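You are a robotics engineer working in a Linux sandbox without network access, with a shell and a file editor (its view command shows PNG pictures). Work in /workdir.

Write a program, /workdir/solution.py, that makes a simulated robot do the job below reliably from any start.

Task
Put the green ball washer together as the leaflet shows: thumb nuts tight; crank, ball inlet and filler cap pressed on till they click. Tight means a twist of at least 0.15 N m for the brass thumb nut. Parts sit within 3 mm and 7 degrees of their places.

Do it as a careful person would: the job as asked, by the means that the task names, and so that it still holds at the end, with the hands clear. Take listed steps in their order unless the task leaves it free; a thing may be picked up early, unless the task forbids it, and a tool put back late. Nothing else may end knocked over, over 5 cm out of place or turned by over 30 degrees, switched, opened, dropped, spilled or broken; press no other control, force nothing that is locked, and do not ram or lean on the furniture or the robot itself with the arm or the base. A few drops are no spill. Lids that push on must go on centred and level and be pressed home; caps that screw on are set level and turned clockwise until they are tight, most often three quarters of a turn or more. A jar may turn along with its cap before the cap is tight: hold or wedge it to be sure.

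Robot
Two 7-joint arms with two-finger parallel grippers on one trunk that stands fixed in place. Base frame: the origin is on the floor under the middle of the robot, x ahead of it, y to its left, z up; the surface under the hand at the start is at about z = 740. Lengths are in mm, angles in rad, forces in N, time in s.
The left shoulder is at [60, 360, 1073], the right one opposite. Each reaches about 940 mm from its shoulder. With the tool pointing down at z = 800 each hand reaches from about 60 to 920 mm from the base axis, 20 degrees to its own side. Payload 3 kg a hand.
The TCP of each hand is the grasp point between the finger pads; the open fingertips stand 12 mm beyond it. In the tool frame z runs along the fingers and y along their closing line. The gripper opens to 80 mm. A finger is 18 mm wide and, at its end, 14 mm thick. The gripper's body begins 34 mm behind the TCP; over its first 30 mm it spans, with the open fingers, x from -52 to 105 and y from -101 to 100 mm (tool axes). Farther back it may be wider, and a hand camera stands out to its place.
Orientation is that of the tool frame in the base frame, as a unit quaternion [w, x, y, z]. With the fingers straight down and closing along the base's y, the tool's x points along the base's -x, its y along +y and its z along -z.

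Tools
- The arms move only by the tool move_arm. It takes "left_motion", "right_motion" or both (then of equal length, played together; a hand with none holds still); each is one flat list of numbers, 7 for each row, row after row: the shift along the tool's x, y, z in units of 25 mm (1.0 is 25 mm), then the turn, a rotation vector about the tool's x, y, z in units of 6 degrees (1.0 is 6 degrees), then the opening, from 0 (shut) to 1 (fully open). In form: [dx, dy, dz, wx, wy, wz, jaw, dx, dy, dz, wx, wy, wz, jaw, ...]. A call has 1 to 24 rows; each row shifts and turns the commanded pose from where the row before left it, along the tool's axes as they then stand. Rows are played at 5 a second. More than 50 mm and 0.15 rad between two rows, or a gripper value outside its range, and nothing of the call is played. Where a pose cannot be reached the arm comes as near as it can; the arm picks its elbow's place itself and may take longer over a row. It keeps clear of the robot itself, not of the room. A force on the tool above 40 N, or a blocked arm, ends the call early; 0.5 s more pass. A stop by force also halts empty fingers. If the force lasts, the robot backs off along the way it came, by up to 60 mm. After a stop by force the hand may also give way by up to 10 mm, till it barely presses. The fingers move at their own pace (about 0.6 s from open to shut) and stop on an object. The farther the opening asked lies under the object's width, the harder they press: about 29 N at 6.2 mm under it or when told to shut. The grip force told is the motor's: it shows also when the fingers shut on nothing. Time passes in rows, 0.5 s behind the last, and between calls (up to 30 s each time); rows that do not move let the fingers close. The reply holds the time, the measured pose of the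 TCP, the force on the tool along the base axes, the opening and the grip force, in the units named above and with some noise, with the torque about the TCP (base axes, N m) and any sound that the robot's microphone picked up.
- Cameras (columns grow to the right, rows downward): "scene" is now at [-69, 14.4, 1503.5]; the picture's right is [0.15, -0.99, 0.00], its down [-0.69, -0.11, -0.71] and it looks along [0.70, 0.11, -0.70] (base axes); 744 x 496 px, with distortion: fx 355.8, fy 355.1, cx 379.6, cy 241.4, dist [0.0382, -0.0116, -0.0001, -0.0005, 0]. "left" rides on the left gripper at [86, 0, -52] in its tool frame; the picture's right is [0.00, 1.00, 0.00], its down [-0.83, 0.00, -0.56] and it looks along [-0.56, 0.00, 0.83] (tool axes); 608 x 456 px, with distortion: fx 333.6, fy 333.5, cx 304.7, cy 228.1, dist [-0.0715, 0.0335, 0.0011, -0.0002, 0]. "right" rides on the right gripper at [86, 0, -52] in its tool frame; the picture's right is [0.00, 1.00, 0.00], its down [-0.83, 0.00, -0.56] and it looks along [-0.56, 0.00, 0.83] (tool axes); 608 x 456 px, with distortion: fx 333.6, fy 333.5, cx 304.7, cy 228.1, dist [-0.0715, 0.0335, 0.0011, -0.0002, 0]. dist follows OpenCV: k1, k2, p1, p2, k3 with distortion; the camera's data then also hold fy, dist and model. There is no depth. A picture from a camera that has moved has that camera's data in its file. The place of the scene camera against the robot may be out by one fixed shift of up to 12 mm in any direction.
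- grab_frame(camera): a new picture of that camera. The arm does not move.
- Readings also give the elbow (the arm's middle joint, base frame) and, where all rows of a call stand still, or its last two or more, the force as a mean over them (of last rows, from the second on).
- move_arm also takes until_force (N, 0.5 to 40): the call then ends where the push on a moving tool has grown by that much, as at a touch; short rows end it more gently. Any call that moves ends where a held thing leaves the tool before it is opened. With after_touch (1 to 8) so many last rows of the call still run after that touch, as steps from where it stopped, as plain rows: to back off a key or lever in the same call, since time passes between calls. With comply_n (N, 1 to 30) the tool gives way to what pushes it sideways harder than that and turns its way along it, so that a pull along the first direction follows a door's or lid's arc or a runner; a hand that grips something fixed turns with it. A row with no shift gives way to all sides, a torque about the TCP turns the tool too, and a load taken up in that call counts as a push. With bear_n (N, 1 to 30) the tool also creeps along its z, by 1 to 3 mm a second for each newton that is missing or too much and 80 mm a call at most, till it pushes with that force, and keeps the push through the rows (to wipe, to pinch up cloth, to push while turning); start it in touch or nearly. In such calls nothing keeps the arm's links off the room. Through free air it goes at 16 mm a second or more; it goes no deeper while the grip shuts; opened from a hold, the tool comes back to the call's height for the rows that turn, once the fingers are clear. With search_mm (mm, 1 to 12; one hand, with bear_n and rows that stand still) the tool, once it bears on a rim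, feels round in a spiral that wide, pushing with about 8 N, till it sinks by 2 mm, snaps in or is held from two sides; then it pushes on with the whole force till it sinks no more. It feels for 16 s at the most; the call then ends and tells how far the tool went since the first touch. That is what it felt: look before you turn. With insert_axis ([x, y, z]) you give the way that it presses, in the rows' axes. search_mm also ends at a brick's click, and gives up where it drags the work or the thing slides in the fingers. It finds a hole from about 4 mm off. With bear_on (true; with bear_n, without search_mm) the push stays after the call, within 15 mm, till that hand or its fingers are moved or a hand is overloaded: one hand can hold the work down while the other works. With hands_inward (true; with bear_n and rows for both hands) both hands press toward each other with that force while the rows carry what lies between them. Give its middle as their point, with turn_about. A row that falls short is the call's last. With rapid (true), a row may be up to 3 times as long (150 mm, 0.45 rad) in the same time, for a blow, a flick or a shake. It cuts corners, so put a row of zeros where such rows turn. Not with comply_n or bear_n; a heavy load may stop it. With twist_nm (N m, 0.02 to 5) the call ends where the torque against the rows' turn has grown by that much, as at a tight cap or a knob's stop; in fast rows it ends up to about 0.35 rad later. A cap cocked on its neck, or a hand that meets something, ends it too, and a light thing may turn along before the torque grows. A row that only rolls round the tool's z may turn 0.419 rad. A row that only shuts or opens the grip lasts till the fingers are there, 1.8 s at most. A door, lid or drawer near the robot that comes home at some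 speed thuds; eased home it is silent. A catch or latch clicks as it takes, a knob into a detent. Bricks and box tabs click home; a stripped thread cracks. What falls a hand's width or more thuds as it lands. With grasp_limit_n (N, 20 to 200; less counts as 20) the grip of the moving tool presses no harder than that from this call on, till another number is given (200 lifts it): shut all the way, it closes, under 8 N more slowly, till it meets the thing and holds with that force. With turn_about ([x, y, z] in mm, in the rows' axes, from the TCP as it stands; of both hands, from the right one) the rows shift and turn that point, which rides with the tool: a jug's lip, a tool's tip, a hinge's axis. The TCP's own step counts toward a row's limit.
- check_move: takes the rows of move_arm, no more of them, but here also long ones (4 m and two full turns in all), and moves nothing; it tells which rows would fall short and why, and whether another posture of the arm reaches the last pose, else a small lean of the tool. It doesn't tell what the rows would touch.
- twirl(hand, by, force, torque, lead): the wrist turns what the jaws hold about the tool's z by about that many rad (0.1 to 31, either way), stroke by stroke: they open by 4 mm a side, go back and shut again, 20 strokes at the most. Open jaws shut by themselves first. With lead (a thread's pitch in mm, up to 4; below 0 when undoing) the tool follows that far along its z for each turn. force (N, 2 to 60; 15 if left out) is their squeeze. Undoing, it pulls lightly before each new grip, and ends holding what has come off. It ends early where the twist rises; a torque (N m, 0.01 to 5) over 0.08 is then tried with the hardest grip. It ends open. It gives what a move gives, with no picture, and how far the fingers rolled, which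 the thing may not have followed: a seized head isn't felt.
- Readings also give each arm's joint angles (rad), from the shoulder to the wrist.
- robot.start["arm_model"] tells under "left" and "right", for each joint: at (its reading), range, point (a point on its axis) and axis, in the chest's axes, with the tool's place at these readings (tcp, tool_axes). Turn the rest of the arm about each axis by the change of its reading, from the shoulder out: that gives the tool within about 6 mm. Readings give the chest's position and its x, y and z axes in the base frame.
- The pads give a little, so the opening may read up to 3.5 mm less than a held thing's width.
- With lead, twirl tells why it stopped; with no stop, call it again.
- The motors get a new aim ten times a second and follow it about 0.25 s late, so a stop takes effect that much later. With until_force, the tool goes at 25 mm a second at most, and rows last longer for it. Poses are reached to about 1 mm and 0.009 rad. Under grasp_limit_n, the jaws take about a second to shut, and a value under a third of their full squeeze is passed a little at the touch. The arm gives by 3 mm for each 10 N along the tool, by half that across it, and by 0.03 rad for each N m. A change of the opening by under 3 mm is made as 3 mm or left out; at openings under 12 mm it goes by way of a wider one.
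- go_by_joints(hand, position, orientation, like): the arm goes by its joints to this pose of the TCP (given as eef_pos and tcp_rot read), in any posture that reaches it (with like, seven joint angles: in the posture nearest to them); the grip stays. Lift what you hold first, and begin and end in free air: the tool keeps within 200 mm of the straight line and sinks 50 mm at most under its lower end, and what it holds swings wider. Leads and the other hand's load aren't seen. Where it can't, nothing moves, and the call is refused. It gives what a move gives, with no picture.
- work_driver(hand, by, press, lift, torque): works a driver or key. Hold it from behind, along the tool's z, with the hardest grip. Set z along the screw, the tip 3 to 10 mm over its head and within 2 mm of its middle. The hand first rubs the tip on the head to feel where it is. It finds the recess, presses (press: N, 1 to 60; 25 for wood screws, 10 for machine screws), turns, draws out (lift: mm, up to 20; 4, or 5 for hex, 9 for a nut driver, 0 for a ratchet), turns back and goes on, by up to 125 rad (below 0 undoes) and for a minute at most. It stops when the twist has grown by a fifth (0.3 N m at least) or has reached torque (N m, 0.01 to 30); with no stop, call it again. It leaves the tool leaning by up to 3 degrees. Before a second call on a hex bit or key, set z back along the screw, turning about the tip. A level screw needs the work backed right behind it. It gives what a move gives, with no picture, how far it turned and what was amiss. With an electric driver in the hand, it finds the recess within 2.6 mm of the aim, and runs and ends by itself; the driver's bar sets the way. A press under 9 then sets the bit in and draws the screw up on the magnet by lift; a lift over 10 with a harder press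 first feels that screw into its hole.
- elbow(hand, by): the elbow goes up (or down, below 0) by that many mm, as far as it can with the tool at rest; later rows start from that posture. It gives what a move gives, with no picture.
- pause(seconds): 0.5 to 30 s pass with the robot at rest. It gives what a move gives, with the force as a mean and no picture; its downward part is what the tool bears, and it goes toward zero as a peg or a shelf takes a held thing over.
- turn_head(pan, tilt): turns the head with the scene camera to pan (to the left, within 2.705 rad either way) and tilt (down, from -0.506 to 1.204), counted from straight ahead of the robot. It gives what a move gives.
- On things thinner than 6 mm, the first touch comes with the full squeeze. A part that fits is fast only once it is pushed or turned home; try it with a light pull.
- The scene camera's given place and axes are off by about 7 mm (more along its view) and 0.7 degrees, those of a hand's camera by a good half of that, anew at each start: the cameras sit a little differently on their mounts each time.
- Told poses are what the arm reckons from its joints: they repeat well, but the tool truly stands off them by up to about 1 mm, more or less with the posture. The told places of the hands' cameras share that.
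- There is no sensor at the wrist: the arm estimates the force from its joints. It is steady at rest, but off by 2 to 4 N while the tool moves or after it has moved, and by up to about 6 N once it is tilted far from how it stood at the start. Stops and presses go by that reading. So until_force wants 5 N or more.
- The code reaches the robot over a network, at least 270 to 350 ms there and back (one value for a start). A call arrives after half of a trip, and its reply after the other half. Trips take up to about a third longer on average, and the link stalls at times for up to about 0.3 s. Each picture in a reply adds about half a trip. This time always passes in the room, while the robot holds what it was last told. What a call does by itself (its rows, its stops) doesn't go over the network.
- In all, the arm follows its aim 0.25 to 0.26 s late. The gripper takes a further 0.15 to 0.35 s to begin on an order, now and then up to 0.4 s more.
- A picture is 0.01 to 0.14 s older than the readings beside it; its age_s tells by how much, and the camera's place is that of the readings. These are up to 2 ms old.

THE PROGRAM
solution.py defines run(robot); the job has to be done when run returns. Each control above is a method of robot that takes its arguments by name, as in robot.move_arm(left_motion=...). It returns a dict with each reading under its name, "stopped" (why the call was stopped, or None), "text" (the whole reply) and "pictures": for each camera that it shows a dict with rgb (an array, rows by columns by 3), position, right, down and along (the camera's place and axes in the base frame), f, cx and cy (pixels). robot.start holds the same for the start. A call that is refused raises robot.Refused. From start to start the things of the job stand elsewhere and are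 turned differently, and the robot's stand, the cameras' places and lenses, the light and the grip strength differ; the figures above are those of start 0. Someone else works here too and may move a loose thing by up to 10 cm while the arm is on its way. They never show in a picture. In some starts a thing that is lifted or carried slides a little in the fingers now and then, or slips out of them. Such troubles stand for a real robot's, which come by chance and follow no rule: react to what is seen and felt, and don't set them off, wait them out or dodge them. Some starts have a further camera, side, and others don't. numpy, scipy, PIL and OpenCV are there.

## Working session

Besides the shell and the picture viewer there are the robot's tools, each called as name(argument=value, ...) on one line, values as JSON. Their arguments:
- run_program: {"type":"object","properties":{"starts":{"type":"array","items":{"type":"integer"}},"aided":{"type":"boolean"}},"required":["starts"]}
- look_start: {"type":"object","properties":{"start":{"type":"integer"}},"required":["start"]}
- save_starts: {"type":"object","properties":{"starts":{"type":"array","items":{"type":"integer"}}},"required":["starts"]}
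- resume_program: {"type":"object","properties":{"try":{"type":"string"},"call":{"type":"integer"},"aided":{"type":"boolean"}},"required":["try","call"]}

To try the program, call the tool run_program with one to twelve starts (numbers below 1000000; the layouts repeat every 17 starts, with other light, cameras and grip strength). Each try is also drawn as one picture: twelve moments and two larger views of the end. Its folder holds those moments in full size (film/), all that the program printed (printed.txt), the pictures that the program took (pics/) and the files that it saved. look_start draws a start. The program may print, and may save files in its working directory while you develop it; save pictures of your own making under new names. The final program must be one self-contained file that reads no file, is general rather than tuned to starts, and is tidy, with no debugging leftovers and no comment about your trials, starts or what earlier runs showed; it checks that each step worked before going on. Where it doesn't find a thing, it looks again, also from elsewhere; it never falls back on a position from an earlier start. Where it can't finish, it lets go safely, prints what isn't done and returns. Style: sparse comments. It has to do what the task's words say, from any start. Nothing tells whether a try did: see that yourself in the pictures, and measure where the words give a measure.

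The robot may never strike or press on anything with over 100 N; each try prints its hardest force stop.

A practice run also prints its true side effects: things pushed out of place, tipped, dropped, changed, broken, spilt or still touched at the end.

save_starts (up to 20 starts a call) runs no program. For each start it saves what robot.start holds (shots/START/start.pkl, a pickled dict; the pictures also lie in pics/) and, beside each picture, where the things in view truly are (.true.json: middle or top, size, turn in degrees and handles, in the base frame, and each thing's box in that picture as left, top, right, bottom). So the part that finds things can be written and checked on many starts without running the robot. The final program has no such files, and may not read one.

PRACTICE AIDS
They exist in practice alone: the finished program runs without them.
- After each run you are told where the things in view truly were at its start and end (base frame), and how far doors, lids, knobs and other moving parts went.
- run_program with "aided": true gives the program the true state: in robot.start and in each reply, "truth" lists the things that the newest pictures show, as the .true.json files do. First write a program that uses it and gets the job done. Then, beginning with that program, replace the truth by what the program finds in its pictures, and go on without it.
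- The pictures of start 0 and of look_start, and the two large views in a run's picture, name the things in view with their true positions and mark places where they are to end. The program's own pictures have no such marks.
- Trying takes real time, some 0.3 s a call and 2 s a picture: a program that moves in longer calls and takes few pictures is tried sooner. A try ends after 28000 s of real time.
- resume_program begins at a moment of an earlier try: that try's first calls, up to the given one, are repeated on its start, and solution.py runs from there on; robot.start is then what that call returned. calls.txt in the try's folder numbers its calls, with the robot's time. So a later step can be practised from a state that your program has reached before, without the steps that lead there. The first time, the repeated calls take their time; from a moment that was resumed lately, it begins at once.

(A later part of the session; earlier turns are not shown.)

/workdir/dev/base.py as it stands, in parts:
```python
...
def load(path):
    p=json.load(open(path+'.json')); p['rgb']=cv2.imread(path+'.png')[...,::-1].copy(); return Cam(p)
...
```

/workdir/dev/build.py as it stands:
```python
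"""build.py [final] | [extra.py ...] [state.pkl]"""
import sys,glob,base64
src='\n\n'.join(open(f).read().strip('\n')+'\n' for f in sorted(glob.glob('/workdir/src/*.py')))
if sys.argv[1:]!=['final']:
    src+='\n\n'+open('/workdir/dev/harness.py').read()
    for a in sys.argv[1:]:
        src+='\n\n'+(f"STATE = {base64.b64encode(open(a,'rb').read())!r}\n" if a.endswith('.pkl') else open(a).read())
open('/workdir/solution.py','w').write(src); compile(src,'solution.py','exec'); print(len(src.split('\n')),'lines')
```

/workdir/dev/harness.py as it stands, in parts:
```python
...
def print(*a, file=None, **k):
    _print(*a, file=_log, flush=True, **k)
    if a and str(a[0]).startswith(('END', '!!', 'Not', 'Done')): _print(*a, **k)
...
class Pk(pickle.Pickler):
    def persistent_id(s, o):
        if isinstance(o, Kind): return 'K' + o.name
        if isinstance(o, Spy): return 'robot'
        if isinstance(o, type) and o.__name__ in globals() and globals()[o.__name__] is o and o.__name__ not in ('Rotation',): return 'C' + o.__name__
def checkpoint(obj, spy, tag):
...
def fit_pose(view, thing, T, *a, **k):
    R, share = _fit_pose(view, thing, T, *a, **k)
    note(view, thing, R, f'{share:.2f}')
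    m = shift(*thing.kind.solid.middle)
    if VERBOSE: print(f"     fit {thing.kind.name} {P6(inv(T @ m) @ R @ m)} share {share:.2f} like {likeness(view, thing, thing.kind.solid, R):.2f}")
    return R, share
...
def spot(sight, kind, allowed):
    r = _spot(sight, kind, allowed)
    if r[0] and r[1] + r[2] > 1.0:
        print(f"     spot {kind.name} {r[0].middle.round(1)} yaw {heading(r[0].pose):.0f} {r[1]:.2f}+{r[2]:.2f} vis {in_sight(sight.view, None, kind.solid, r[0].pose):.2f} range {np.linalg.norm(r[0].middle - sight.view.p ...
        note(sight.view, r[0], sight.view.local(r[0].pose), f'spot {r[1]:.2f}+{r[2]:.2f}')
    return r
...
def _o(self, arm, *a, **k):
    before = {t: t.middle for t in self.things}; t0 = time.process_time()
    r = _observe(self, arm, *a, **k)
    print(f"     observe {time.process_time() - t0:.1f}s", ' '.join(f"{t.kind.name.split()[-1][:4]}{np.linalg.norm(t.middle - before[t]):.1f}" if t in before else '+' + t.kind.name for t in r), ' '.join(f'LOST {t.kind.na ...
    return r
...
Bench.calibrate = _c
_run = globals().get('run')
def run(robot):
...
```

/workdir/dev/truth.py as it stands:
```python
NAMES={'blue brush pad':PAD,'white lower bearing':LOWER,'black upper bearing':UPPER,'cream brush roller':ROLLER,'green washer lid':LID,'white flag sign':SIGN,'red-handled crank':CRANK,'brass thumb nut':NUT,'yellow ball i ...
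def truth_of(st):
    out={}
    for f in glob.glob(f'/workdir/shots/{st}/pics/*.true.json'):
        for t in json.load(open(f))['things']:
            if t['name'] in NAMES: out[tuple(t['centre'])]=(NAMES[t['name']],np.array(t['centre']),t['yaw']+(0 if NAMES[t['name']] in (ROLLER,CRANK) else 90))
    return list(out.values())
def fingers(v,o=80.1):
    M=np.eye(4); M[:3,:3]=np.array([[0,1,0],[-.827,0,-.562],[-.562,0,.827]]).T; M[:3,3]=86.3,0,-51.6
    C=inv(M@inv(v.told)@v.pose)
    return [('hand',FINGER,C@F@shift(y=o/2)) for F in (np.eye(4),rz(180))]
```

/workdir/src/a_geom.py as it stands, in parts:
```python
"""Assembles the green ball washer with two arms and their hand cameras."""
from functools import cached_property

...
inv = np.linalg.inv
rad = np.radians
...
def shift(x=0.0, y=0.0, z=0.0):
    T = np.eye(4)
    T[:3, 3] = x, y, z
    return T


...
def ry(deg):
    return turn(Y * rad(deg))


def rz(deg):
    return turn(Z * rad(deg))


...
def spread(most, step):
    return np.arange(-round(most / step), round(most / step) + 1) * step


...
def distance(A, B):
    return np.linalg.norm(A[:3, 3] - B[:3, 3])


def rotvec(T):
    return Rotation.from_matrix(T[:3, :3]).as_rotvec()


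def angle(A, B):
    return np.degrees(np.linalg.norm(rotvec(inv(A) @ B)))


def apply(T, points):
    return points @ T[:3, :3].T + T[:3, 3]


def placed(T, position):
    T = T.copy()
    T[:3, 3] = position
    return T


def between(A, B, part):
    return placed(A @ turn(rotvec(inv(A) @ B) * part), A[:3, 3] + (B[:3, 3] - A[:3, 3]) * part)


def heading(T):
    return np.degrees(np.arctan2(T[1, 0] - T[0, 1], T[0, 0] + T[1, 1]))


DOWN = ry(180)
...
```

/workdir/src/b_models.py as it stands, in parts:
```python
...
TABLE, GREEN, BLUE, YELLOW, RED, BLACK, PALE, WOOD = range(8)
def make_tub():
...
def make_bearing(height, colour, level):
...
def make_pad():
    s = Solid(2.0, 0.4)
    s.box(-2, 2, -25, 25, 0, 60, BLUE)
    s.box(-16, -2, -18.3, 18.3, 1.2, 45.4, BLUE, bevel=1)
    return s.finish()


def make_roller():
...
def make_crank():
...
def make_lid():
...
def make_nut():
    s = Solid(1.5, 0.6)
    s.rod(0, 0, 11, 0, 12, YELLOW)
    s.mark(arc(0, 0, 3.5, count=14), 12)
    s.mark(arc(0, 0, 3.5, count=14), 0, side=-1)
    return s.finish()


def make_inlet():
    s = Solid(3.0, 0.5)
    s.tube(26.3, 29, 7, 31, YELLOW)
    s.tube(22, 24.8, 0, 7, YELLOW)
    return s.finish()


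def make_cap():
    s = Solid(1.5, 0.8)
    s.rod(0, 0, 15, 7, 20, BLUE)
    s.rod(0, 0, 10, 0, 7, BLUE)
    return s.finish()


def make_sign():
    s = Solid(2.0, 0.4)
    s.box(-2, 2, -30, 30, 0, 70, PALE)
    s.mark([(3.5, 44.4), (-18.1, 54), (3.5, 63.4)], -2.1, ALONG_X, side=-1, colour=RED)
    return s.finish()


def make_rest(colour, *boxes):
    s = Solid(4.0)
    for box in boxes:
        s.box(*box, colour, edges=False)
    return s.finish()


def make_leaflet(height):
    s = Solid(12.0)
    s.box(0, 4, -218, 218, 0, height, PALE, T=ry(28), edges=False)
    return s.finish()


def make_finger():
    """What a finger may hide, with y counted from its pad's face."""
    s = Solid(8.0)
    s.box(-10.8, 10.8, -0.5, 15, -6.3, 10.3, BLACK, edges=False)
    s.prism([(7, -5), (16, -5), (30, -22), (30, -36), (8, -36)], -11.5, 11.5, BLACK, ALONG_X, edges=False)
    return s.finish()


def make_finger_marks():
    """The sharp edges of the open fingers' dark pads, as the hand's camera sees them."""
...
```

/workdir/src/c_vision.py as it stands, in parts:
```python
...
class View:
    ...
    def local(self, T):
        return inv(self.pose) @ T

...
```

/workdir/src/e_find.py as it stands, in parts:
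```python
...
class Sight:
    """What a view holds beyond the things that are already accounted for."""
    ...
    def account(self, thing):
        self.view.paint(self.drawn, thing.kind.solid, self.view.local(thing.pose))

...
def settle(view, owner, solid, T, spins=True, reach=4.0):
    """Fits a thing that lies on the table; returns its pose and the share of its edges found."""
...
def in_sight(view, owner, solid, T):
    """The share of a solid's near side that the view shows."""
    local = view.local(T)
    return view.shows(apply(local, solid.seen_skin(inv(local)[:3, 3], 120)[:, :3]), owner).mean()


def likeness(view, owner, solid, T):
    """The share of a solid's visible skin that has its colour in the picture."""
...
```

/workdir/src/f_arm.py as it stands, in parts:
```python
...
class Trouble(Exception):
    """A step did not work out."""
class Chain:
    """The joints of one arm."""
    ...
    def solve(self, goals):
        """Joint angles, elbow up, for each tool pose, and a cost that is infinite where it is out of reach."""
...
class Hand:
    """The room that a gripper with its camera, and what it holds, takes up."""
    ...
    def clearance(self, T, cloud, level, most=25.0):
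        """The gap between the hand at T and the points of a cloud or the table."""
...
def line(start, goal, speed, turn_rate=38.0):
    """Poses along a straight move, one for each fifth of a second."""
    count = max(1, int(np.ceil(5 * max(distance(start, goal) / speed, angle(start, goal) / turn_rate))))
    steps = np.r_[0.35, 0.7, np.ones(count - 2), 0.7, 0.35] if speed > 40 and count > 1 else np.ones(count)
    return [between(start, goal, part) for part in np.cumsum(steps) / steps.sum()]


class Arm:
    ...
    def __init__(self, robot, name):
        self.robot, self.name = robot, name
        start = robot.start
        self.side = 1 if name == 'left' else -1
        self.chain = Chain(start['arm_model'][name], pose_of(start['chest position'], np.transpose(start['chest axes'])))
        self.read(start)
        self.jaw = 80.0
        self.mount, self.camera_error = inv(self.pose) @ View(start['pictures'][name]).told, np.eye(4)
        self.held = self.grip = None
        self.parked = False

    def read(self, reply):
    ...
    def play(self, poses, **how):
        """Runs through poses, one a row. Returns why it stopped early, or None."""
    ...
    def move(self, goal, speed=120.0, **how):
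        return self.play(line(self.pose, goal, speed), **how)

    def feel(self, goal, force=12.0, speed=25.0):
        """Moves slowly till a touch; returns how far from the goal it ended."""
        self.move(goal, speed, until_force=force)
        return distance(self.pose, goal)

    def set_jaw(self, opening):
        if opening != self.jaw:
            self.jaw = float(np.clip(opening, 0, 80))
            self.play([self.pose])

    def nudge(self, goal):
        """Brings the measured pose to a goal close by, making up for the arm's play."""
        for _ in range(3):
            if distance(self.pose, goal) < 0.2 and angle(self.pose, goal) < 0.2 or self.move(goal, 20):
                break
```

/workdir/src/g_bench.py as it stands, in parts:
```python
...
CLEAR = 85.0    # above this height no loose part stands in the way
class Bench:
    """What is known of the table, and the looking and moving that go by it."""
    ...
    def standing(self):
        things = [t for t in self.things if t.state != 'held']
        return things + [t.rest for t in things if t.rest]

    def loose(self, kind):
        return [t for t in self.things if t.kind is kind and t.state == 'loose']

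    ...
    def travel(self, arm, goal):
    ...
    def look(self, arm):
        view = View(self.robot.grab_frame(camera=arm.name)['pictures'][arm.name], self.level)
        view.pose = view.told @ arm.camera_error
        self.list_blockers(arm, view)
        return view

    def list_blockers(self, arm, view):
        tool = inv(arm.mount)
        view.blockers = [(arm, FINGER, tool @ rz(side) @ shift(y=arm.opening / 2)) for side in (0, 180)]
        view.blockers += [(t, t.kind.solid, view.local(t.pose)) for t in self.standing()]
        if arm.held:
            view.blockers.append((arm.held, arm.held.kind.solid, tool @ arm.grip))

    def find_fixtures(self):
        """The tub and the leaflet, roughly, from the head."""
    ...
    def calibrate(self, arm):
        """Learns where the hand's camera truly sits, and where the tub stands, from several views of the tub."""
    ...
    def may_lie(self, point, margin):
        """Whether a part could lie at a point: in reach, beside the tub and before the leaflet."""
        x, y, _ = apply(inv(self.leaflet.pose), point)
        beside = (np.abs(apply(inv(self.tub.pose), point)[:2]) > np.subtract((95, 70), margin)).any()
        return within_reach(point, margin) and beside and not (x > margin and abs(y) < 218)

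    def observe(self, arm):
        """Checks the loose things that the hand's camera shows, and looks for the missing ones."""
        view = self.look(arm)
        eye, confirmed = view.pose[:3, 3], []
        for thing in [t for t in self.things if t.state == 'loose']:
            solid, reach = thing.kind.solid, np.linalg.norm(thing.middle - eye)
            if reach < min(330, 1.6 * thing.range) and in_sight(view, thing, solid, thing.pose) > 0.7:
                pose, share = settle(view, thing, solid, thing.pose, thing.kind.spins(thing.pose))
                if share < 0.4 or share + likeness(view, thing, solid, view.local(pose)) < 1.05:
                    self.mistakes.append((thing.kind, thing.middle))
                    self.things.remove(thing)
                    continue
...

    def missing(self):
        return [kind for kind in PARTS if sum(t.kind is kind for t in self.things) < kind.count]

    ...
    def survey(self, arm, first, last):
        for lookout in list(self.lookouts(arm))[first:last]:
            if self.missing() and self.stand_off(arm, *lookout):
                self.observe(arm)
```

View /workdir/v/a.png

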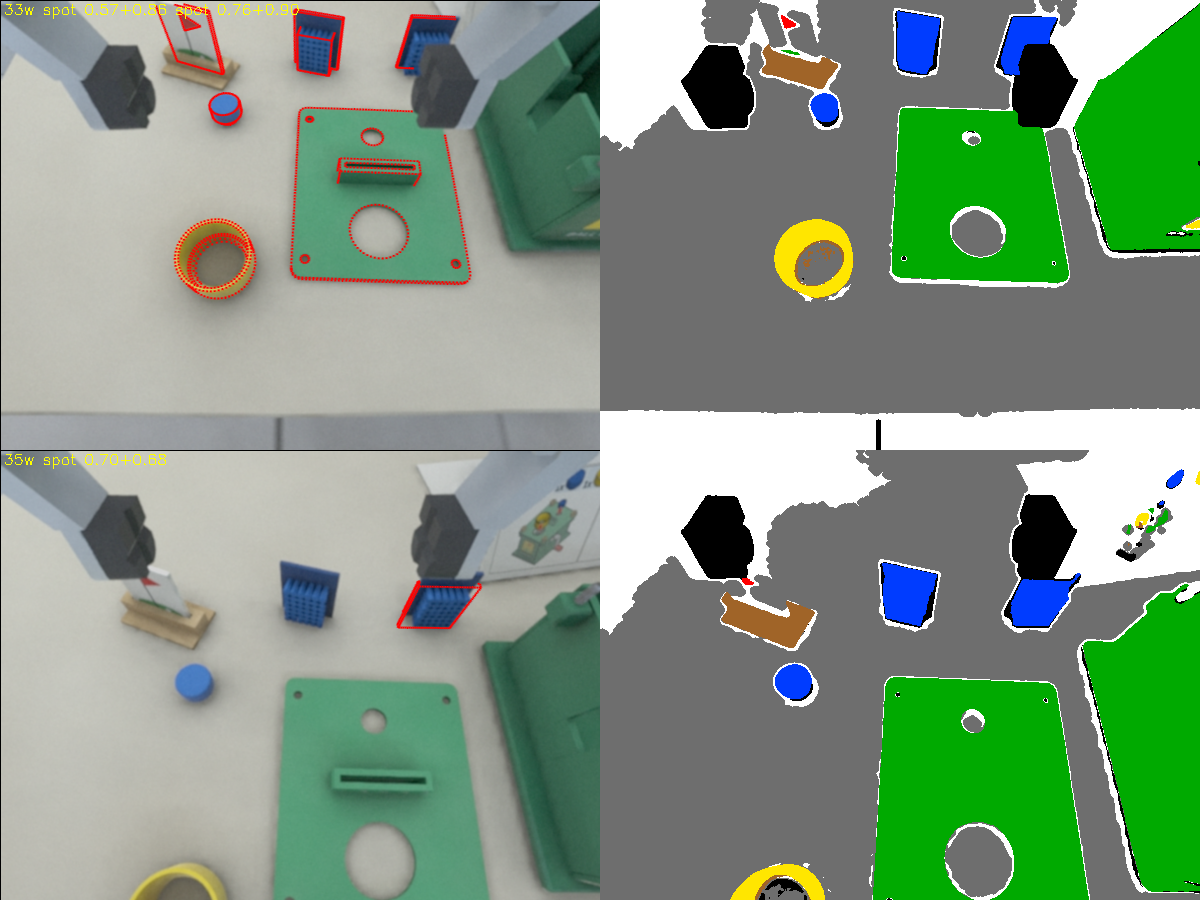

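```bash
cd /workdir; cat > src/d_kit.py <<'E'
# ---------------------------------------------------------------- the kit

UPRIGHT = np.eye(4)
HALF_TURN = (UPRIGHT, rz(180))
ROUND = tuple(rz(yaw) for yaw in range(0, 360, 15))


class Kind:
    """A sort of part: its shape, the colour it is sought by, how it may lie and how it is held.

    stands are (pose on the table, span of headings that look different, what it rests in);
    alike are the turns that leave it looking the same.
    """

    def __init__(self, name, solid, count=0, key=None, stands=(), grips=(), alike=(UPRIGHT,)):
        self.name, self.solid, self.count, self.key = name, solid, count, key
        self.stands, self.grips, self.alike = stands, grips, alike

    def spins(self, pose):
        """Whether its heading shows when it lies like that."""
        return self.alike is not ROUND or abs(pose[2, 2]) < 0.9

    def nearest(self, pose, other):
        """Of the poses that look the same as this one, the one nearest to the other."""
        return min((pose @ T for T in self.alike), key=lambda T: angle(T, other))


class Thing:
    """A thing on the table; its state is 'fixed', 'loose', 'held' or 'seated'."""

    def __init__(self, kind, pose, state, rest=None):
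        self.kind, self.pose, self.state, self.rest = kind, pose, state, rest
        self.range = np.inf

    @property
    def middle(self):
        return apply(self.pose, self.kind.solid.middle)


class Grip:
    """The tool's pose on a part, the width between the fingers, and how much the grip is shunned."""

    def __init__(self, pose, width, cost=0.0):
        self.pose, self.width, self.cost = pose, width, cost


class Seat:
    """A part's place on the tub.

    entry is how high above it the part first meets the washer, drop how far it may be left
    to slide by itself, press the push that it may need to click.
    """

    def __init__(self, name, kind, pose, entry, drop=0.0, press=0.0):
        self.name, self.kind, self.pose, self.entry, self.drop, self.press = name, kind, pose, entry, drop, press
        self.thing = None
        self.done = False


def from_above(floor, width, yaws, tilts=spread(30, 10), x=0.0, cost=0.0):
    """Grips whose fingertips reach down to a height on the part."""
    return [Grip(shift(x, 0, floor + 12 * np.cos(rad(tilt)) + 9.5 * abs(np.sin(rad(tilt)))) @ rz(yaw) @ ry(-tilt) @ DOWN,
                 width, cost + abs(tilt) / 10) for yaw in yaws for tilt in tilts]


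CRADLE = Kind('cradle', make_rest(WOOD, (-33, 33, -41, 41, 0, 5), (15, 23, -41, 41, 5, 11), (-23, -15, -41, 41, 5, 11)))
STAND = Kind('stand', make_rest(WOOD, (-20, 20, -40, 40, 0, 5), (2.5, 9, -40, 40, 5, 22), (-9, -2.5, -40, 40, 5, 22)))
TUB = Kind('tub', make_tub())
LEAFLET = Kind('leaflet', make_leaflet(310))
PAD = Kind('brush pad', make_pad(), 2, BLUE, [(UPRIGHT, 360, None)], from_above(46, 50, (0, 180)))
LOWER = Kind('lower bearing', make_bearing(16, PALE, lambda z: 16 - z), 2, PALE, [(UPRIGHT, 180, None)],
             from_above(5, 13.8, [0], spread(20, 10)) + from_above(2, 33.6, [90]), HALF_TURN)
UPPER = Kind('upper bearing', make_bearing(31, BLACK, lambda z: z), 2, BLACK, [(UPRIGHT, 180, None)],
             from_above(15, 13.8, [0]) + from_above(15, 33.6, [90]), HALF_TURN)
ROLLER = Kind('roller', make_roller(), 1, PALE, [(shift(z=32), 360, CRADLE)],
              [Grip(rz(yaw) @ ry(-tilt) @ shift(z=18.5) @ DOWN, 44, abs(tilt) / 10) for yaw in (0, 180) for tilt in spread(40, 10)])
CRANK = Kind('crank', make_crank(), 1, RED, [(shift(z=10) @ ry(-90), 360, None)])
LID = Kind('lid', make_lid(), 1, GREEN, [(UPRIGHT, 360, None)],
           from_above(8, 70.6, (0, 180), spread(10, 10), x=6) + from_above(8, 14, (90, -90), [0], x=6))
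NUT = Kind('thumb nut', make_nut(), 4, YELLOW, [(UPRIGHT, 0, None)], from_above(2, 22, [0], spread(16, 8)), ROUND)
INLET = Kind('ball inlet', make_inlet(), 1, YELLOW, [(UPRIGHT, 0, None)], from_above(12, 58, [0], spread(20, 10)), ROUND)
CAP = Kind('filler cap', make_cap(), 1, BLUE, [(UPRIGHT, 0, None)], from_above(9, 30, [0], spread(20, 10)), ROUND)
SIGN = Kind('sign', make_sign(), 1, WOOD, [(shift(z=5), 360, STAND)], from_above(50, 60, (0, 180)))
PARTS = (LID, ROLLER, SIGN, CRANK, INLET, PAD, CAP, NUT, UPPER, LOWER)
FINGER, FINGER_MARKS = make_finger(), make_finger_marks()


def leaflet_steps():
    """The seats, step by step as the leaflet has them."""
    sides = (('right', -1), ('left', 1))
    return [
        [Seat(f'{end} brush pad', PAD, rz(yaw) @ shift(82, 0, 37.2), 62, drop=24) for end, yaw in (('far', 0), ('near', 180))],
        [Seat(f'{side} lower bearing', LOWER, shift(0, 52.5 * y, 51), 48, drop=16) for side, y in sides],
        [Seat('roller', ROLLER, shift(z=67), 38, drop=4)],
        [Seat(f'{side} upper bearing', UPPER, shift(0, 52.5 * y, 67), 32, drop=10) for side, y in sides],
        [Seat('crank', CRANK, shift(0, -68.4, 67), 14, press=30)],
        [Seat('lid', LID, shift(z=99), 17)],
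        [Seat(f'{end} {side} thumb nut', NUT, shift(75 * x, 63 * y, 104), 12)
         for end, x in (('near', -1), ('far', 1)) for side, y in (sides if x < 0 else sides[::-1])],
        [Seat('filler cap', CAP, shift(55, 0, 97), 7, press=30), Seat('ball inlet', INLET, shift(-47, 0, 97), 7, press=30)],
        [Seat('sign', SIGN, shift(5.95, 0, 104), 20)],
    ]
E
cat > src/h_plan.py <<'E'
# ---------------------------------------------------------------- planning

REGRIP = 14.0    # what setting a part down on the way costs, in the units of Chain.solve

Way = namedtuple('Way', 'cost pose')
Plan = namedtuple('Plan', 'cost thing arm grip start stop direct')


@lru_cache(None)
def bare_hand(opening):
    return Hand(opening)


def room_for(bench, tool, opening, cloud, drop=0.0):
    """How much higher than a pose the hand must stop to have room, and the gap that is left."""
    hand = bare_hand(min(80, round(opening)))
    for rise in np.arange(0, drop + 1, 2.0):
        gap = hand.clearance(shift(z=rise) @ tool, cloud, bench.level - 2, 12)
        if gap > 2.2 and (gap > 3.5 or rise > drop - 2):
            return rise, min(gap, *(hand.clearance(shift(z=rise + up) @ tool, cloud, bench.level, 12) for up in (15, 40)))
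    return 0.0, 0.0


def ways_to(bench, kind, pose, cloud, drop=0.0, slack=12, wanted=None):
    """For each arm and grip, the cheapest way to have the hand on a part at a pose."""
    cloud = cloud[np.linalg.norm(cloud[:, :2] - pose[:2, 3], axis=1) < 300]
    ways, rooms = {}, {}
    for arm in bench.arms:
        options = [(grip, i) for grip in kind.grips for i in range(len(kind.alike)) if wanted is None or (arm, grip) in wanted]
        tools = [pose @ kind.alike[i] @ grip.pose for grip, i in options]
        usable = [k for k, T in enumerate(tools) if T[2, 2] < -0.6 and abs(T[2, 1]) < 0.2]
        if not usable:
            continue
        costs = arm.chain.solve([shift(z=up) @ tools[k] for up in (0, 90) for k in usable])[1].reshape(2, -1).max(0)
        for cost, k in sorted(zip(costs, usable)):
            grip, i = options[k]
            if cost < ways.get((arm, grip), Way(np.inf, None)).cost:
                if options[k] not in rooms:
                    rooms[options[k]] = room_for(bench, tools[k], grip.width + slack, cloud, drop)
                rise, gap = rooms[options[k]]
                way = Way(cost + grip.cost / 2 + 0.4 * rise + max(0, 8 - gap), pose @ kind.alike[i])
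                if gap > 2 and way.cost < ways.get((arm, grip), Way(np.inf, None)).cost:
                    ways[arm, grip] = way
    return ways


def free_spots(bench, thing, toward, count=5):
    """Bare places among the parts, where there is surely table."""
    ground = np.array(bench.ground)
    grid = np.stack(np.meshgrid(*(np.arange(a, b, 20) for a, b in zip(ground.min(0), ground.max(0)))), -1).reshape(-1, 2)
    grid = grid[Delaunay(ground).find_simplex(grid) >= 0]
    cloud = bench.cloud(thing)
    low, high = (cKDTree(points[:, :2]).query(grid)[0] for points in (cloud, cloud[cloud[:, 2] > bench.level + 45]))
    merit = np.minimum(low, 70) + np.minimum(high, 110) - 0.25 * np.linalg.norm(grid - toward[:2], axis=1) - 0.2 * grid[:, 0]
    spots = []
    for k in np.argsort(-merit):
        if low[k] > thing.kind.solid.radius + 18 and bench.may_lie(np.r_[grid[k], bench.level], -30):
            if len(spots) < count and all(np.linalg.norm(grid[k] - other) > 70 for other in spots):
                spots.append(grid[k])
    return spots


def stopovers(bench, thing, toward):
    """Poses in which a part could be set down on the way."""
    kind = thing.kind
    for x, y in free_spots(bench, thing, toward):
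        for stand, span, rest in kind.stands:
            if rest is None:
                for yaw in np.arange(0, span + 0.1, 45)[:8 if span > 180 else 4]:
                    yield shift(x, y, bench.level) @ rz(yaw) @ shift(*-apply(stand, kind.solid.middle)[:2]) @ stand


def join(first, second):
    """The cheapest arm and grip that two sets of ways have in common."""
    return min(((way.cost + second[key].cost, key) for key, way in first.items() if key in second),
               key=lambda pair: pair[0], default=(np.inf, None))


def plan_for(bench, things, seat):
    """The next carry on the best way from the table to a seat, or None."""
    goal = bench.tub.pose @ seat.pose
    there = ways_to(bench, seat.kind, goal, bench.cloud(), seat.drop, 6)
    heres = {thing: ways_to(bench, seat.kind, thing.pose, bench.cloud(thing)) for thing in things}
    best = None

    def consider(thing, stop, rest):
        nonlocal best
        cost, key = join(heres[thing], stop)
        if cost + rest < (best.cost if best else np.inf):
            best = Plan(cost + rest, thing, *key, heres[thing][key].pose, stop[key].pose, stop is there)

    for thing in things:
        consider(thing, there, 0)
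    if best is None or best.cost > 2 * REGRIP:
        thing = min(things, key=lambda t: min((way.cost for way in heres[t].values()), default=np.inf))
        cloud, wanted = bench.cloud(thing), {*there, *heres[thing]}
        for stop in [ways_to(bench, seat.kind, pose, cloud, wanted=wanted) for pose in stopovers(bench, thing, goal[:3, 3])]:
            consider(thing, stop, REGRIP + join(stop, there)[0])
    return best
E
cat > src/i_job.py <<'E'
# ---------------------------------------------------------------- handling parts

class Job:
    def __init__(self, robot):
        self.bench = Bench(robot)
        self.steps = leaflet_steps()

    def prepare(self):
        bench = self.bench
        bench.find_fixtures()
        for arm in bench.arms[::-1]:
            bench.calibrate(arm)
            bench.survey(arm, 0, 2)
        for arm in bench.arms:
            bench.survey(arm, 2, None)

    def fetch(self, seat):
        """Looks closely at the part that suits a seat best and picks it up."""
        bench = self.bench
        if not bench.loose(seat.kind):
            raise Trouble(f'no {seat.kind.name} was found')
        plan = plan_for(bench, bench.loose(seat.kind), seat)
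        if plan is None:
            raise Trouble(f'no way to bring the {seat.kind.name} to its seat')
        arm, grip, kind = plan.arm, plan.grip, seat.kind
        tool = plan.start @ grip.pose
        hover = shift(z=max(45, bench.level + CLEAR + 16 - tool[2, 3])) @ tool
        arm.jaw = min(80, grip.width + 12)
        bench.travel(arm, hover)
        seen = [t for t in bench.observe(arm) if t.kind is kind and distance(t.pose, plan.start) < 10]
        pose = seen and kind.nearest(seen[0].pose, plan.start)
        if not seen or angle(pose, plan.start) > 12:
            raise Trouble(f'the {kind.name} is not where it was')
        thing, tool = seen[0], pose @ grip.pose
        if room_for(bench, tool, arm.jaw, bench.cloud(thing))[1] < 1.5:
            raise Trouble(f'no room to take the {kind.name}')
        arm.move(placed(tool, (*tool[:2, 3], arm.pose[2, 3])), 30)
        if arm.feel(tool, 10) > 3:
            arm.move(hover, 40)
            raise Trouble(f'the hand met something at the {kind.name}')
        arm.set_jaw(0)
        if not -5 < arm.opening - grip.width < 3:
            arm.set_jaw(grip.width + 12)
            arm.move(hover, 40)
            raise Trouble(f'the fingers missed the {kind.name}')
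        held = inv(arm.pose) @ pose
        arm.held, arm.grip, thing.state = thing, between(held, placed(inv(grip.pose), held[:3, 3]), 0.5), 'held'
        arm.grip[1, 3] = inv(grip.pose)[1, 3]
        arm.width = grip.width
        if thing.rest:
            bench.things.append(thing.rest)
            thing.rest = None
        arm.play(line(arm.pose, shift(z=24) @ arm.pose, 30) + line(shift(z=24) @ arm.pose, shift(z=25) @ hover, 80))
        self.check_grip(arm, bench.look(arm))
        return plan

    def check_grip(self, arm, view):
        """Measures how the held part sits in the fingers."""
        thing, tool = arm.held, inv(arm.mount)
        if arm.opening < arm.width - 5:
            raise Trouble(f'the {thing.kind.name} slipped out')
        about = placed(tool, apply(tool @ arm.grip, thing.kind.solid.middle))
        T, share = fit_pose(view, thing, tool @ arm.grip, (1.5, 0.4, 1.5, 0.7, 2, 0.7), (7, 5, 3, 2, 2), about)
        arm.grip = arm.mount @ T
        view.blockers[-1] = (thing, thing.kind.solid, T)
        return share

    def tub_near(self, view, seat):
        """The tub's pose as this view has it, truest round a seat."""
        tub = self.bench.tub
        about = view.local(tub.pose @ shift(*seat.pose[:3, 3]))
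        T, share = fit_pose(view, tub, view.local(tub.pose), (0.5, 0.5, 0.3, 0.05, 0.05, 0.15), (5, 3, 2, 2), about)
        return view.pose @ T if share > 0.3 else tub.pose

    def let_go(self, arm, state, rise=60):
        thing = arm.held
        thing.pose, thing.state = arm.pose @ arm.grip, state
        arm.held = None
        arm.set_jaw(arm.width + 6)
        arm.play(line(arm.pose, shift(z=20) @ arm.pose, 30) + line(shift(z=20) @ arm.pose, shift(z=rise) @ arm.pose, 80))

    def set_down(self, arm, pose):
        bench, thing = self.bench, arm.held
        bench.travel(arm, shift(z=CLEAR - 4) @ pose @ inv(arm.grip))
        bench.observe(arm)
        self.check_grip(arm, bench.look(arm))
        tool = pose @ inv(arm.grip)
        arm.feel(shift(z=3) @ tool, 10)
        arm.feel(shift(z=-1) @ tool, 6, 5)
        self.let_go(arm, 'loose', CLEAR)
        thing.pose, thing.range = pose, np.inf

    def insert(self, arm, seat, pose):
        bench, thing = self.bench, arm.held
        bench.travel(arm, shift(z=seat.entry + 10) @ pose @ inv(arm.grip))
        for _ in range(3):
            view = bench.look(arm)
            self.check_grip(arm, view)
            pose = seat.kind.nearest(self.tub_near(view, seat) @ seat.pose, pose)
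            tool = pose @ inv(arm.grip)
            above = shift(z=seat.entry + 3) @ tool
            far = np.linalg.norm((above - arm.pose)[:2, 3]) > 1.5 or angle(above, arm.pose) > 1.5
            arm.move(above, 20)
            if not far:
                break
        arm.nudge(above)
        rise, gap = room_for(bench, tool, arm.width + 6, bench.cloud(), seat.drop)
        print('rise', rise, gap)
        left = arm.feel(shift(z=rise) @ tool, 8, 15)
        print('left', left)
        self.let_go(arm, 'seated', seat.entry + 25 - rise)
        thing.pose, seat.thing = pose, thing
        view = bench.look(arm)
        fit_pose(view, thing, view.local(self.tub_near(view, seat) @ seat.pose), (1, 1, 3, 2, 2, 2), (6, 4, 3, 2))
        seat.done = True

    def install(self, seat):
        for _ in range(6):
            try:
                plan = self.fetch(seat)
                if not plan.direct:
                    self.set_down(plan.arm, plan.stop)
                    continue
                return self.insert(plan.arm, seat, plan.stop)
            except Trouble as trouble:
                print(trouble)
                if any(arm.held for arm in self.bench.arms):
                    raise
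        raise Trouble('gave up')
E
python3 - <<'E'
s=open('/workdir/src/a_geom.py').read()
s=s.replace("from functools import cached_property","from collections import namedtuple\nfrom functools import cached_property, lru_cache")
open('/workdir/src/a_geom.py','w').write(s)
s=open('/workdir/src/g_bench.py').read()
old=s[s.index("        eye, confirmed = view.pose[:3, 3], []"):s.index("    def missing(self):")]
new='''        eye, confirmed, unsure = view.pose[:3, 3], [], []
        for thing in [t for t in self.things if t.state == 'loose']:
            solid, reach = thing.kind.solid, np.linalg.norm(thing.middle - eye)
            if reach < 330 and in_sight(view, thing, solid, thing.pose) > 0.7:
                pose, share = settle(view, thing, solid, thing.pose, thing.kind.spins(thing.pose))
                there = share > 0.4 and share + likeness(view, thing, solid, view.local(pose)) > 1.05
                if there and reach < 1.2 * thing.range:
                    thing.pose = pose
                if there and reach > 0.75 * thing.range:
                    thing.range = min(reach, thing.range)
                    confirmed.append(thing)
                else:
                    self.things.remove(thing)
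                    unsure.append((thing, there))
        self.list_blockers(arm, view)
        sight = Sight(view, self.standing())
        for kind in PARTS:
            confirmed += self.pick_out(sight, kind)
            for thing, there in unsure:
                if thing.kind is kind and not any(np.linalg.norm(t.middle - thing.middle) < 15 for t in confirmed):
                    if there and kind in self.missing():
                        self.things.append(thing)
                        confirmed.append(thing)
                        sight.account(thing)
                    else:
                        self.mistakes.append((kind, thing.middle))
        return confirmed

    def pick_out(self, sight, kind):
        """Adds the missing parts of a kind that a sight shows well."""
        view, found = sight.view, []
        while kind in self.missing():
            thing, colour, share = spot(sight, kind, self.may_lie)
            if colour + share < 1.15:
                break
            thing.range = np.linalg.norm(thing.middle - view.pose[:3, 3])
            doubtful = any(k is kind and np.linalg.norm(p - thing.middle) < 8 for k, p in self.mistakes)
            if colour > 0.5 and thing.range < (220 if doubtful else 420) and in_sight(view, None, kind.solid, thing.pose) > 0.7:
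                self.things.append(thing)
                self.ground += [thing.middle[:2] + 12 * np.array(way) for way in ((1, 0), (-1, 0), (0, 1), (0, -1))]
                found.append(thing)
            for t in filter(None, (thing.rest, thing)):
                sight.account(t)
                view.blockers.append((t, t.kind.solid, view.local(t.pose)))
        return found

'''
s=s.replace(old,new)
open('/workdir/src/g_bench.py','w').write(s)
s=open('/workdir/src/f_arm.py').read()
s=s.replace("        self.held = self.grip = None\n","        self.held = self.grip = self.width = None\n")
open('/workdir/src/f_arm.py','w').write(s)
s=open('/workdir/dev/harness.py').read()
s=s.replace("        if isinstance(o, Spy): return 'robot'\n","        if isinstance(o, Spy): return 'robot'\n")
s=s.replace("_run = globals().get('run')","""_plan_for = plan_for
def plan_for(bench, things, seat, *a, **k):
    t0 = time.process_time(); p = _plan_for(bench, things, seat, *a, **k)
    print(f'PLAN {seat.name} {time.process_time() - t0:.1f}s', p and f"cost {p.cost:.1f} {p.arm.name} w{p.grip.width} from {P6(p.start)} to {P6(p.stop)} direct {p.direct} tool {P6(p.start @ p.grip.pose @ DOWN)} -> {P6(p.stop @ p.grip.pose @ DOWN)}")
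    return p
_run = globals().get('run')""")
s=s.replace("' '.join(f'LOST {t.kind.name} {p}' for t, p in before.items() if t not in self.things))","' '.join(f'LOST {t.kind.name} {p}' for t, p in before.items() if not any(u.kind is t.kind and np.linalg.norm(u.middle - p) < 6 for u in self.things)))")
open('/workdir/dev/harness.py','w').write(s)
E
cat > dev/tp.py <<'E'
"""offline planning test on the true layouts"""
exec(open('/workdir/dev/lib.py').read()); exec(open('/workdir/dev/truth.py').read())
def P6(T): return f"[{T[0,3]:.0f} {T[1,3]:.0f} {T[2,3]:.0f}|" + ' '.join(f'{a:.0f}' for a in np.degrees(rotvec(T))) + ']'
class R: pass
L=pickle.load(open('/workdir/dev/leaflets.pkl','rb')); L.update({1:shift(935,150,740),7:shift(938,0,740)@rz(4),8:shift(930,-40,740),9:shift(930,150,740),15:shift(920,190,740)})
def world(st):
    r=R(); r.start=pickle.load(open(f'/workdir/shots/{st}/start.pkl','rb'))
    j=Job(r); b=j.bench
    b.tub=Thing(TUB,shift(720,150 if st in (7,9,12,14) else 50,740),'fixed'); b.leaflet=Thing(LEAFLET,L[st],'fixed'); b.things=[b.tub,b.leaflet]
    for k,p,yaw in truth_of(st):
        if any(t.kind is k and np.linalg.norm(t.middle[:2]-p[:2])<5 for t in b.things): continue
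        stand,_,rest=k.stands[0]; base=shift(p[0],p[1],740)@rz(yaw)@shift(*-apply(stand,k.solid.middle)[:2])
        b.things.append(Thing(k,base@stand,'loose',rest and Thing(rest,base,'fixed')))
        b.ground+=[p[:2]+12*np.array(w) for w in ((1,0),(-1,0),(0,1),(0,-1))]
    return j
if __name__=='__main__':
  for st in map(int,sys.argv[1:]):
    j=world(st); b=j.bench; out=[]; t0=time.time()
    for step in j.steps:
        for seat in step:
            for n in range(4):
                if not b.loose(seat.kind): out.append(seat.name+' unseen'); break
                p=plan_for(b,b.loose(seat.kind),seat) if seat.kind.grips else None
                th=p.thing if p else b.loose(seat.kind)[0]
                if th.rest: b.things.append(th.rest); th.rest=None
                if p:
                    T=p.stop@p.grip.pose; tilt=np.degrees(np.arccos(-T[2,2]))
                    out.append(f"{''.join(w[0] for w in seat.name.split())}:{p.arm.name[0]}{p.cost:.0f}/t{tilt:.0f}"+(f"r{room_for(b,T,p.grip.width+6,b.cloud(),seat.drop)[0]:.0f}" if p.direct else f"@{p.stop[0,3]:.0f},{p.stop[1,3]:.0f}"))
                elif seat.kind.grips: out.append(seat.name.upper()+' NONE')
                if p is None or p.direct: th.pose,th.state=b.tub.pose@seat.pose,'seated'; break
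                th.pose=p.stop
    print(st,f'{time.time()-t0:.0f}s',' '.join(out))
E
export OMP_NUM_THREADS=1 OPENBLAS_NUM_THREADS=1; python3 dev/tp.py $(seq 0 16)
```

```text
0 6s fbp:l29/t30r18 NEAR BRUSH PAD NONE rlb:r10/t10r4 LEFT LOWER BEARING NONE r:r7/t10r4 rub:r2/t0r0 lub:r6/t20r0 l:l0/t0r0 nrtn:l8/t16r0 nltn:l8/t16r0 fltn:l7/t8r0 frtn:r11/t16r0 fc:l12/t20r0 bi:l3/t0r0 s:l0/t0r0
1 5s fbp:l15/t20r18 nbp:l21/t30r18 rlb:r4/t0r2 llb:r33/t20@702,-123 llb:l12/t10r4 r:r8/t10r4 rub:r3/t0r0 lub:r11/t20r0 l:l0/t0r0 nrtn:r8/t16r0 nltn:l8/t16r0 fltn:l7/t8r0 frtn:r11/t16r0 fc:l12/t20r0 bi:l3/t0r0 s:l1/t0r0
2 6s fbp:l14/t10r18 nbp:l15/t10r18 rlb:r28/t10@645,-146 rlb:r4/t0r2 LEFT LOWER BEARING NONE r:r7/t0r0 rub:r2/t0r0 lub:r24/t10@665,-166 lub:l5/t10r0 l:l0/t0r0 nrtn:l8/t16r0 nltn:l8/t16r0 fltn:l9/t16r0 frtn:r9/t16r0 fc:l11/t20r0 bi:l3/t0r0 s:l7/t30r0
3 5s fbp:l13/t10r18 nbp:l14/t0r20 rlb:r4/t0r2 llb:r30/t20@584,-157 llb:l5/t0r2 r:r7/t0r0 rub:r2/t0r0 lub:l4/t10r0 l:l1/t0r0 nrtn:l8/t16r0 nltn:r9/t16r0 fltn:l13/t8r0 frtn:r10/t16r0 fc:l10/t20r0 bi:l3/t0r0 s:l4/t20r0
4 7s fbp:l14/t10r18 NEAR BRUSH PAD NONE rlb:r20/t0@590,-171 rlb:l4/t0r2 llb:r27/t20@590,-171 llb:l4/t0r2 r:r21/t10r4 rub:r2/t0r0 lub:r6/t20r0 l:l2/t0r0 nrtn:l8/t16r0 nltn:r8/t16r0 fltn:l7/t8r0 frtn:r9/t16r0 fc:l12/t20r0 bi:l3/t0r0 s:l1/t0r0
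5 6s fbp:l14/t10r18 NEAR BRUSH PAD NONE rlb:r4/t0r2 llb:r22/t0@588,-144 llb:l5/t0r2 ROLLER NONE rub:r2/t0r0 lub:r7/t20r0 l:l2/t0r0 nrtn:l8/t16r0 nltn:l8/t16r0 fltn:l7/t8r0 frtn:r9/t16r0 fc:l11/t20r0 bi:l3/t0r0 s:l11/t30r0
6 4s fbp:l14/t10r18 nbp:l23/t10r18 rlb:r4/t0r2 LEFT LOWER BEARING NONE ROLLER NONE rub:r2/t0r0 lub:r6/t20r0 l:l0/t0r0 nrtn:l8/t16r0 nltn:l8/t16r0 fltn:l10/t8r0 frtn:r11/t16r0 fc:l10/t20r0 bi:l3/t0r0 s:l7/t30r0
7 6s fbp:l13/t10r18 nbp:l19/t10r18 rlb:r21/t10@592,-48 rlb:l4/t0r2 LEFT LOWER BEARING NONE ROLLER NONE rub:r5/t10r0 lub:l7/t20r0 l:l0/t0r0 nrtn:l8/t16r0 nltn:l8/t16r0 fltn:l7/t8r0 frtn:l7/t8r0 fc:l10/t20r0 bi:l3/t0r0 s:l4/t20r0
8 6s fbp:l14/t20r18 NEAR BRUSH PAD NONE rlb:r5/t0r2 llb:r47/t30@697,-100 llb:r16/t20r14 r:r7/t0r0 rub:r2/t0r0 lub:r6/t20r0 l:l2/t0r0 nrtn:l8/t16r0 nltn:l8/t16r0 fltn:l14/t16r0 frtn:r9/t16r0 fc:l12/t20r0 bi:l3/t0r0 s:l0/t0r0
9 5s fbp:l13/t10r18 NEAR BRUSH PAD NONE rlb:l7/t10r4 llb:r32/t30@715,-30 llb:l4/t0r2 ROLLER NONE rub:l3/t0r0 lub:l18/t30r0 l:l0/t0r0 nrtn:l8/t16r0 nltn:l8/t16r0 fltn:l7/t8r0 frtn:l10/t16r0 fc:l10/t20r0 bi:l3/t0r0 s:l2/t10r0
10 7s fbp:l14/t10r18 NEAR BRUSH PAD NONE rlb:r9/t0r2 llb:r22/t0@581,-147 llb:l4/t0r2 r:r9/t10r4 rub:r2/t0r0 lub:r6/t20r0 l:l1/t0r0 nrtn:l8/t16r0 nltn:l8/t16r0 fltn:r21/t0@541,-87 fltn:l7/t8r0 frtn:r11/t16r0 fc:l11/t20r0 bi:l3/t0r0 s:l1/t0r0
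11 6s fbp:l23/t30r18 nbp:l30/t0r20 rlb:r10/t0r2 LEFT LOWER BEARING NONE r:r8/t10r4 rub:r2/t0r0 lub:r6/t20r0 l:l2/t0r0 nrtn:l8/t16r0 nltn:l8/t16r0 fltn:l7/t8r0 frtn:r9/t16r0 fc:l12/t20r0 bi:l3/t0r0 s:l1/t0r0
12 6s fbp:l13/t10r18 nbp:l20/t30r18 rlb:r38/t10@715,-27 rlb:l4/t0r2 LEFT LOWER BEARING NONE ROLLER NONE rub:r5/t20r0 lub:l13/t30r0 l:l0/t0r0 nrtn:l8/t16r0 nltn:l8/t16r0 fltn:l7/t8r0 frtn:r22/t0@595,-107 frtn:l7/t8r0 fc:l10/t20r0 bi:l3/t0r0 s:l1/t0r0
13 5s fbp:l16/t20r18 nbp:l16/t30r18 rlb:r25/t0@556,-108 rlb:l4/t0r2 llb:r12/t10r4 r:r8/t10r4 rub:r2/t0r0 lub:r7/t20r0 l:l2/t0r0 nrtn:l8/t16r0 nltn:l8/t16r0 fltn:l13/t16r0 frtn:r9/t16r0 fc:l11/t20r0 bi:l3/t0r0 s:l0/t0r0
14 6s fbp:l13/t10r18 NEAR BRUSH PAD NONE rlb:l9/t10r4 LEFT LOWER BEARING NONE ROLLER NONE rub:l4/t10r0 lub:l13/t30r0 l:l0/t0r0 nrtn:l8/t16r0 nltn:l8/t16r0 fltn:l7/t8r0 frtn:l10/t8r0 fc:l11/t20r0 bi:l3/t0r0 s:l1/t0r0
15 6s fbp:l14/t10r18 nbp:l15/t10r18 rlb:r21/t0@631,-255 rlb:r5/t0r2 llb:r38/t30@631,-255 llb:r13/t10r4 r:r8/t10r4 rub:r2/t0r0 lub:r6/t20r0 l:l1/t0r0 nrtn:l8/t16r0 nltn:l8/t16r0 fltn:l10/t16r0 frtn:r9/t16r0 fc:l12/t20r0 bi:l3/t0r0 s:l0/t0r0
16 4s fbp:l14/t20r18 nbp:l17/t30r18 rlb:r6/t0r2 llb:l13/t10r4 r:r7/t0r0 rub:r2/t0r0 lub:r7/t20r0 l:l1/t0r0 nrtn:l8/t16r0 nltn:l8/t16r0 fltn:l9/t8r0 frtn:r11/t16r0 fc:l12/t20r0 bi:l3/t0r0 s:l1/t0r0
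```

```bash
cd /workdir; cat > /tmp/m.py <<'E'
__name__='x'; exec(open('/workdir/dev/tp.py').read())
def show(w): return ' '.join(f"{a.name[0]}{g.width:.0f}/{np.degrees(rotvec(rz(-heading(g.pose@DOWN))@g.pose@DOWN))[1]:.0f}/{heading(g.pose@DOWN):.0f}:{v.cost:.0f}" for (a,g),v in w.items())
for st,si,sj in ((0,0,1),(4,0,1),(0,1,1),(2,1,1),(7,1,1),(5,2,0),(6,2,0),(7,2,0),(9,2,0)):
    j=world(st); b=j.bench; seat=j.steps[si][sj]
    print(st,seat.name,'THERE',show(ways_to(b,seat.kind,b.tub.pose@seat.pose,b.cloud(),seat.drop,6)))
    for t in b.loose(seat.kind):
        print('    ',P6(t.pose),show(ways_to(b,seat.kind,t.pose,b.cloud(t))))
    print('   spots',free_spots(b,t,b.tub.pose[:3,3]), P6(b.leaflet.pose))
E
export OMP_NUM_THREADS=1 OPENBLAS_NUM_THREADS=1; python3 /tmp/m.py | sed 's/array//g'
```

```text
0 near brush pad THERE l50/-0/180:12 l50/10/180:12 l50/20/180:12 l50/30/180:13 l50/-10/180:13 l50/-20/180:14 l50/-0/0:14 l50/10/0:15 l50/-10/0:14 l50/-20/0:14 l50/-30/0:15 l50/20/0:15 l50/-30/180:17 l50/30/0:17 r50/-0/180:12 r50/10/180:12 r50/-10/180:13 r50/-20/180:14 r50/-0/0:14 r50/20/180:14 r50/10/0:14 r50/-10/0:14 r50/20/0:15 r50/-30/180:16 r50/30/0:16 r50/-20/0:15
     [812 197 740|0 0 2] 
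     [908 281 740|0 0 35] l50/30/180:14
   spots [([549.,  39.]), ([709., -81.]), ([ 729., -281.]), ([889., 299.]), ([809., 299.])] [926 -76 740|0 0 4]
4 near brush pad THERE l50/-0/180:12 l50/10/180:12 l50/20/180:12 l50/30/180:13 l50/-10/180:13 l50/-20/180:14 l50/-0/0:14 l50/10/0:15 l50/-10/0:14 l50/-20/0:14 l50/-30/0:15 l50/20/0:15 l50/-30/180:17 l50/30/0:17 r50/-0/180:12 r50/10/180:12 r50/-10/180:13 r50/-20/180:14 r50/-0/0:14 r50/20/180:14 r50/10/0:14 r50/-10/0:14 r50/20/0:15 r50/-30/180:16 r50/30/0:16 r50/-20/0:15
     [799 189 740|0 0 11] 
     [786 316 740|0 0 4] l50/-0/0:0 l50/10/0:1 l50/-10/0:1 l50/-20/0:2 l50/-30/0:3 l50/-0/180:2 l50/10/180:3 l50/-10/180:3 l50/20/180:4 l50/30/180:5
   spots [([ 670., -231.]), ([ 750., -251.]), ([870., -91.]), ([810., 289.])] [910 116 740|0 0 12]
0 left lower bearing THERE l14/-0/0:4 l14/10/0:6 l14/-10/0:7 l14/-20/0:10 l14/20/0:13 r14/-20/0:10 r14/20/0:13 r14/-10/0:11 r14/10/0:12
     [603 -77 740|0 0 4] l34/10/90:1 l34/20/90:2 l14/-10/0:3 l14/10/0:4 l14/-20/0:5 l14/20/0:5 l34/30/90:8 r14/-10/0:3 r34/-10/90:2 r14/10/0:5 r34/20/90:4 r34/30/90:4 r14/-20/0:5 r34/-20/90:4 r14/20/0:6 r34/10/90:8
     [785 -58 740|0 0 1] 
   spots [([549.,  39.]), ([ 549., -101.]), ([709., -81.]), ([569., 119.]), ([ 729., -281.])] [926 -76 740|0 0 4]
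2 left lower bearing THERE l14/-0/0:4 l14/10/0:6 l14/-10/0:7 l14/-20/0:10 l14/20/0:13 r14/-20/0:10 r14/20/0:13 r14/-10/0:11 r14/10/0:12
     [674 -105 740|0 0 4] r34/-10/90:7 r34/20/90:8 r34/30/90:9
     [822 -73 740|0 0 34] 
   spots [([565.,  54.]), ([ 605., -166.]), ([565., -26.]), ([645., 374.]), ([ 745., -106.])] [919 -28 740|0 0 -1]
7 left lower bearing THERE l14/-0/0:4 l14/10/0:6 l14/20/0:11 l14/-10/0:7 l14/-20/0:9
     [741 23 740|0 0 -13] l34/-10/90:17 r34/-10/90:2 r34/-20/90:3 r34/-30/90:4 r34/30/90:10
     [781 -16 740|0 0 -7] 
   spots [([592., -48.]), ([692., -28.]), ([572., 152.]), ([ 572., -148.]), ([692., 452.])] [938 0 740|0 0 4]
5 roller THERE l44/-0/0:4 l44/10/0:7 l44/-10/0:7 l44/-0/180:6 l44/10/180:8 l44/-10/180:8 r44/-10/0:7 r44/10/180:8 r44/-0/0:7 r44/-0/180:8
     [849 -118 772|0 0 -23] r44/-20/0:6 r44/20/180:7
   spots [] [948 -58 740|0 0 -2]
6 roller THERE l44/-0/0:4 l44/10/0:7 l44/-10/0:7 l44/-0/180:6 l44/10/180:8 l44/-10/180:8 r44/-10/0:7 r44/10/180:8 r44/-0/0:7 r44/-0/180:8
     [860 -129 772|0 0 -24] r44/-30/0:8 r44/30/180:8 r44/-20/0:9 r44/20/180:10
   spots [] [940 -77 740|0 0 0]
7 roller THERE l44/-0/0:4 l44/10/0:6 l44/-10/0:7 l44/-0/180:6 l44/10/180:9 l44/-10/180:9
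     [795 -119 772|0 0 5] l44/-40/0:18 l44/40/180:19 r44/-10/0:1 r44/-20/0:2 r44/-30/0:3 r44/10/180:3 r44/-0/0:2 r44/20/180:4 r44/30/180:5 r44/40/180:6 r44/-0/180:5 r44/-40/0:7
   spots [] [938 0 740|0 0 4]
9 roller THERE l44/-0/0:4 l44/10/0:6 l44/-10/0:7 l44/-0/180:6 l44/10/180:9 l44/-10/180:9
     [860 -20 772|0 0 -7] 
   spots [] [930 150 740|0 0 0]
```

```bash
cd /workdir; cat > dev/x2.py <<'E'
def main(spy):
    b = Bench(spy)
    b.find_fixtures()
    arm = b.arms[1]
    b.calibrate(arm); b.survey(arm, 0, 2)
    arm.jaw = 20
    b.travel(arm, shift(545, 60, 830) @ DOWN)
    arm.feel(shift(545, 60, 758) @ DOWN, 8); arm.feel(shift(545, 60, 742) @ DOWN, 5, 3)
    print('PROBE table', arm.pose[2, 3] - b.level, arm.force)
    arm.move(shift(z=90) @ arm.pose, 60)
    stud = apply(b.tub.pose, np.array([-75, -63, 116.]))
    cloud = b.cloud(); cloud = cloud[(np.linalg.norm(cloud[:, :2] - stud[:2], axis=1) > 5) | (cloud[:, 2] < stud[2] - 18)]
    hand = Hand(20)
    for x, y in ((0, 70), (-22, 70), (-30, 70), (-38, 70), (-38, 40), (-46, 30), (-44, 0), (-52, 0), (-60, 0), (26, 70), (36, 40), (50, 0), (70, 0), (86, 0), (100, 0), (86, 20), (86, 32), (60, 25), (0, 97), (0, 108), (0, 40)):
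        best = None
        for yaw in range(-90, 181, 15):
            T = shift(*stud) @ rz(yaw) @ DOWN @ shift(-x, -y, 28)
            d = 0
            while d < 50 and hand.clearance(shift(z=-d - 2) @ T, cloud, b.level) > 3: d += 2
            if np.isfinite(arm.chain.solve([T])[1][0]):
                s = d - abs(yaw) / 40 - angle(T, arm.pose) / 40
                if best is None or s > best[0]: best = s, d, T, yaw
        s, d, T, yaw = best
        b.travel(arm, shift(z=25) @ T)
        arm.feel(T, 8)
        left = arm.feel(shift(z=-d) @ T, 6, 5)
        p = apply(inv(arm.pose), stud)
        print('PROBE', (x, y), 'yaw', yaw, 'limit', -28 - d, 'stud in tool', p.round(1), 'touch' if left > 1.5 else 'free', arm.force, arm.moment)
        arm.move(shift(z=25) @ T, 60)
E
python3 dev/build.py dev/x2.py
```

```text
1609 lines
```

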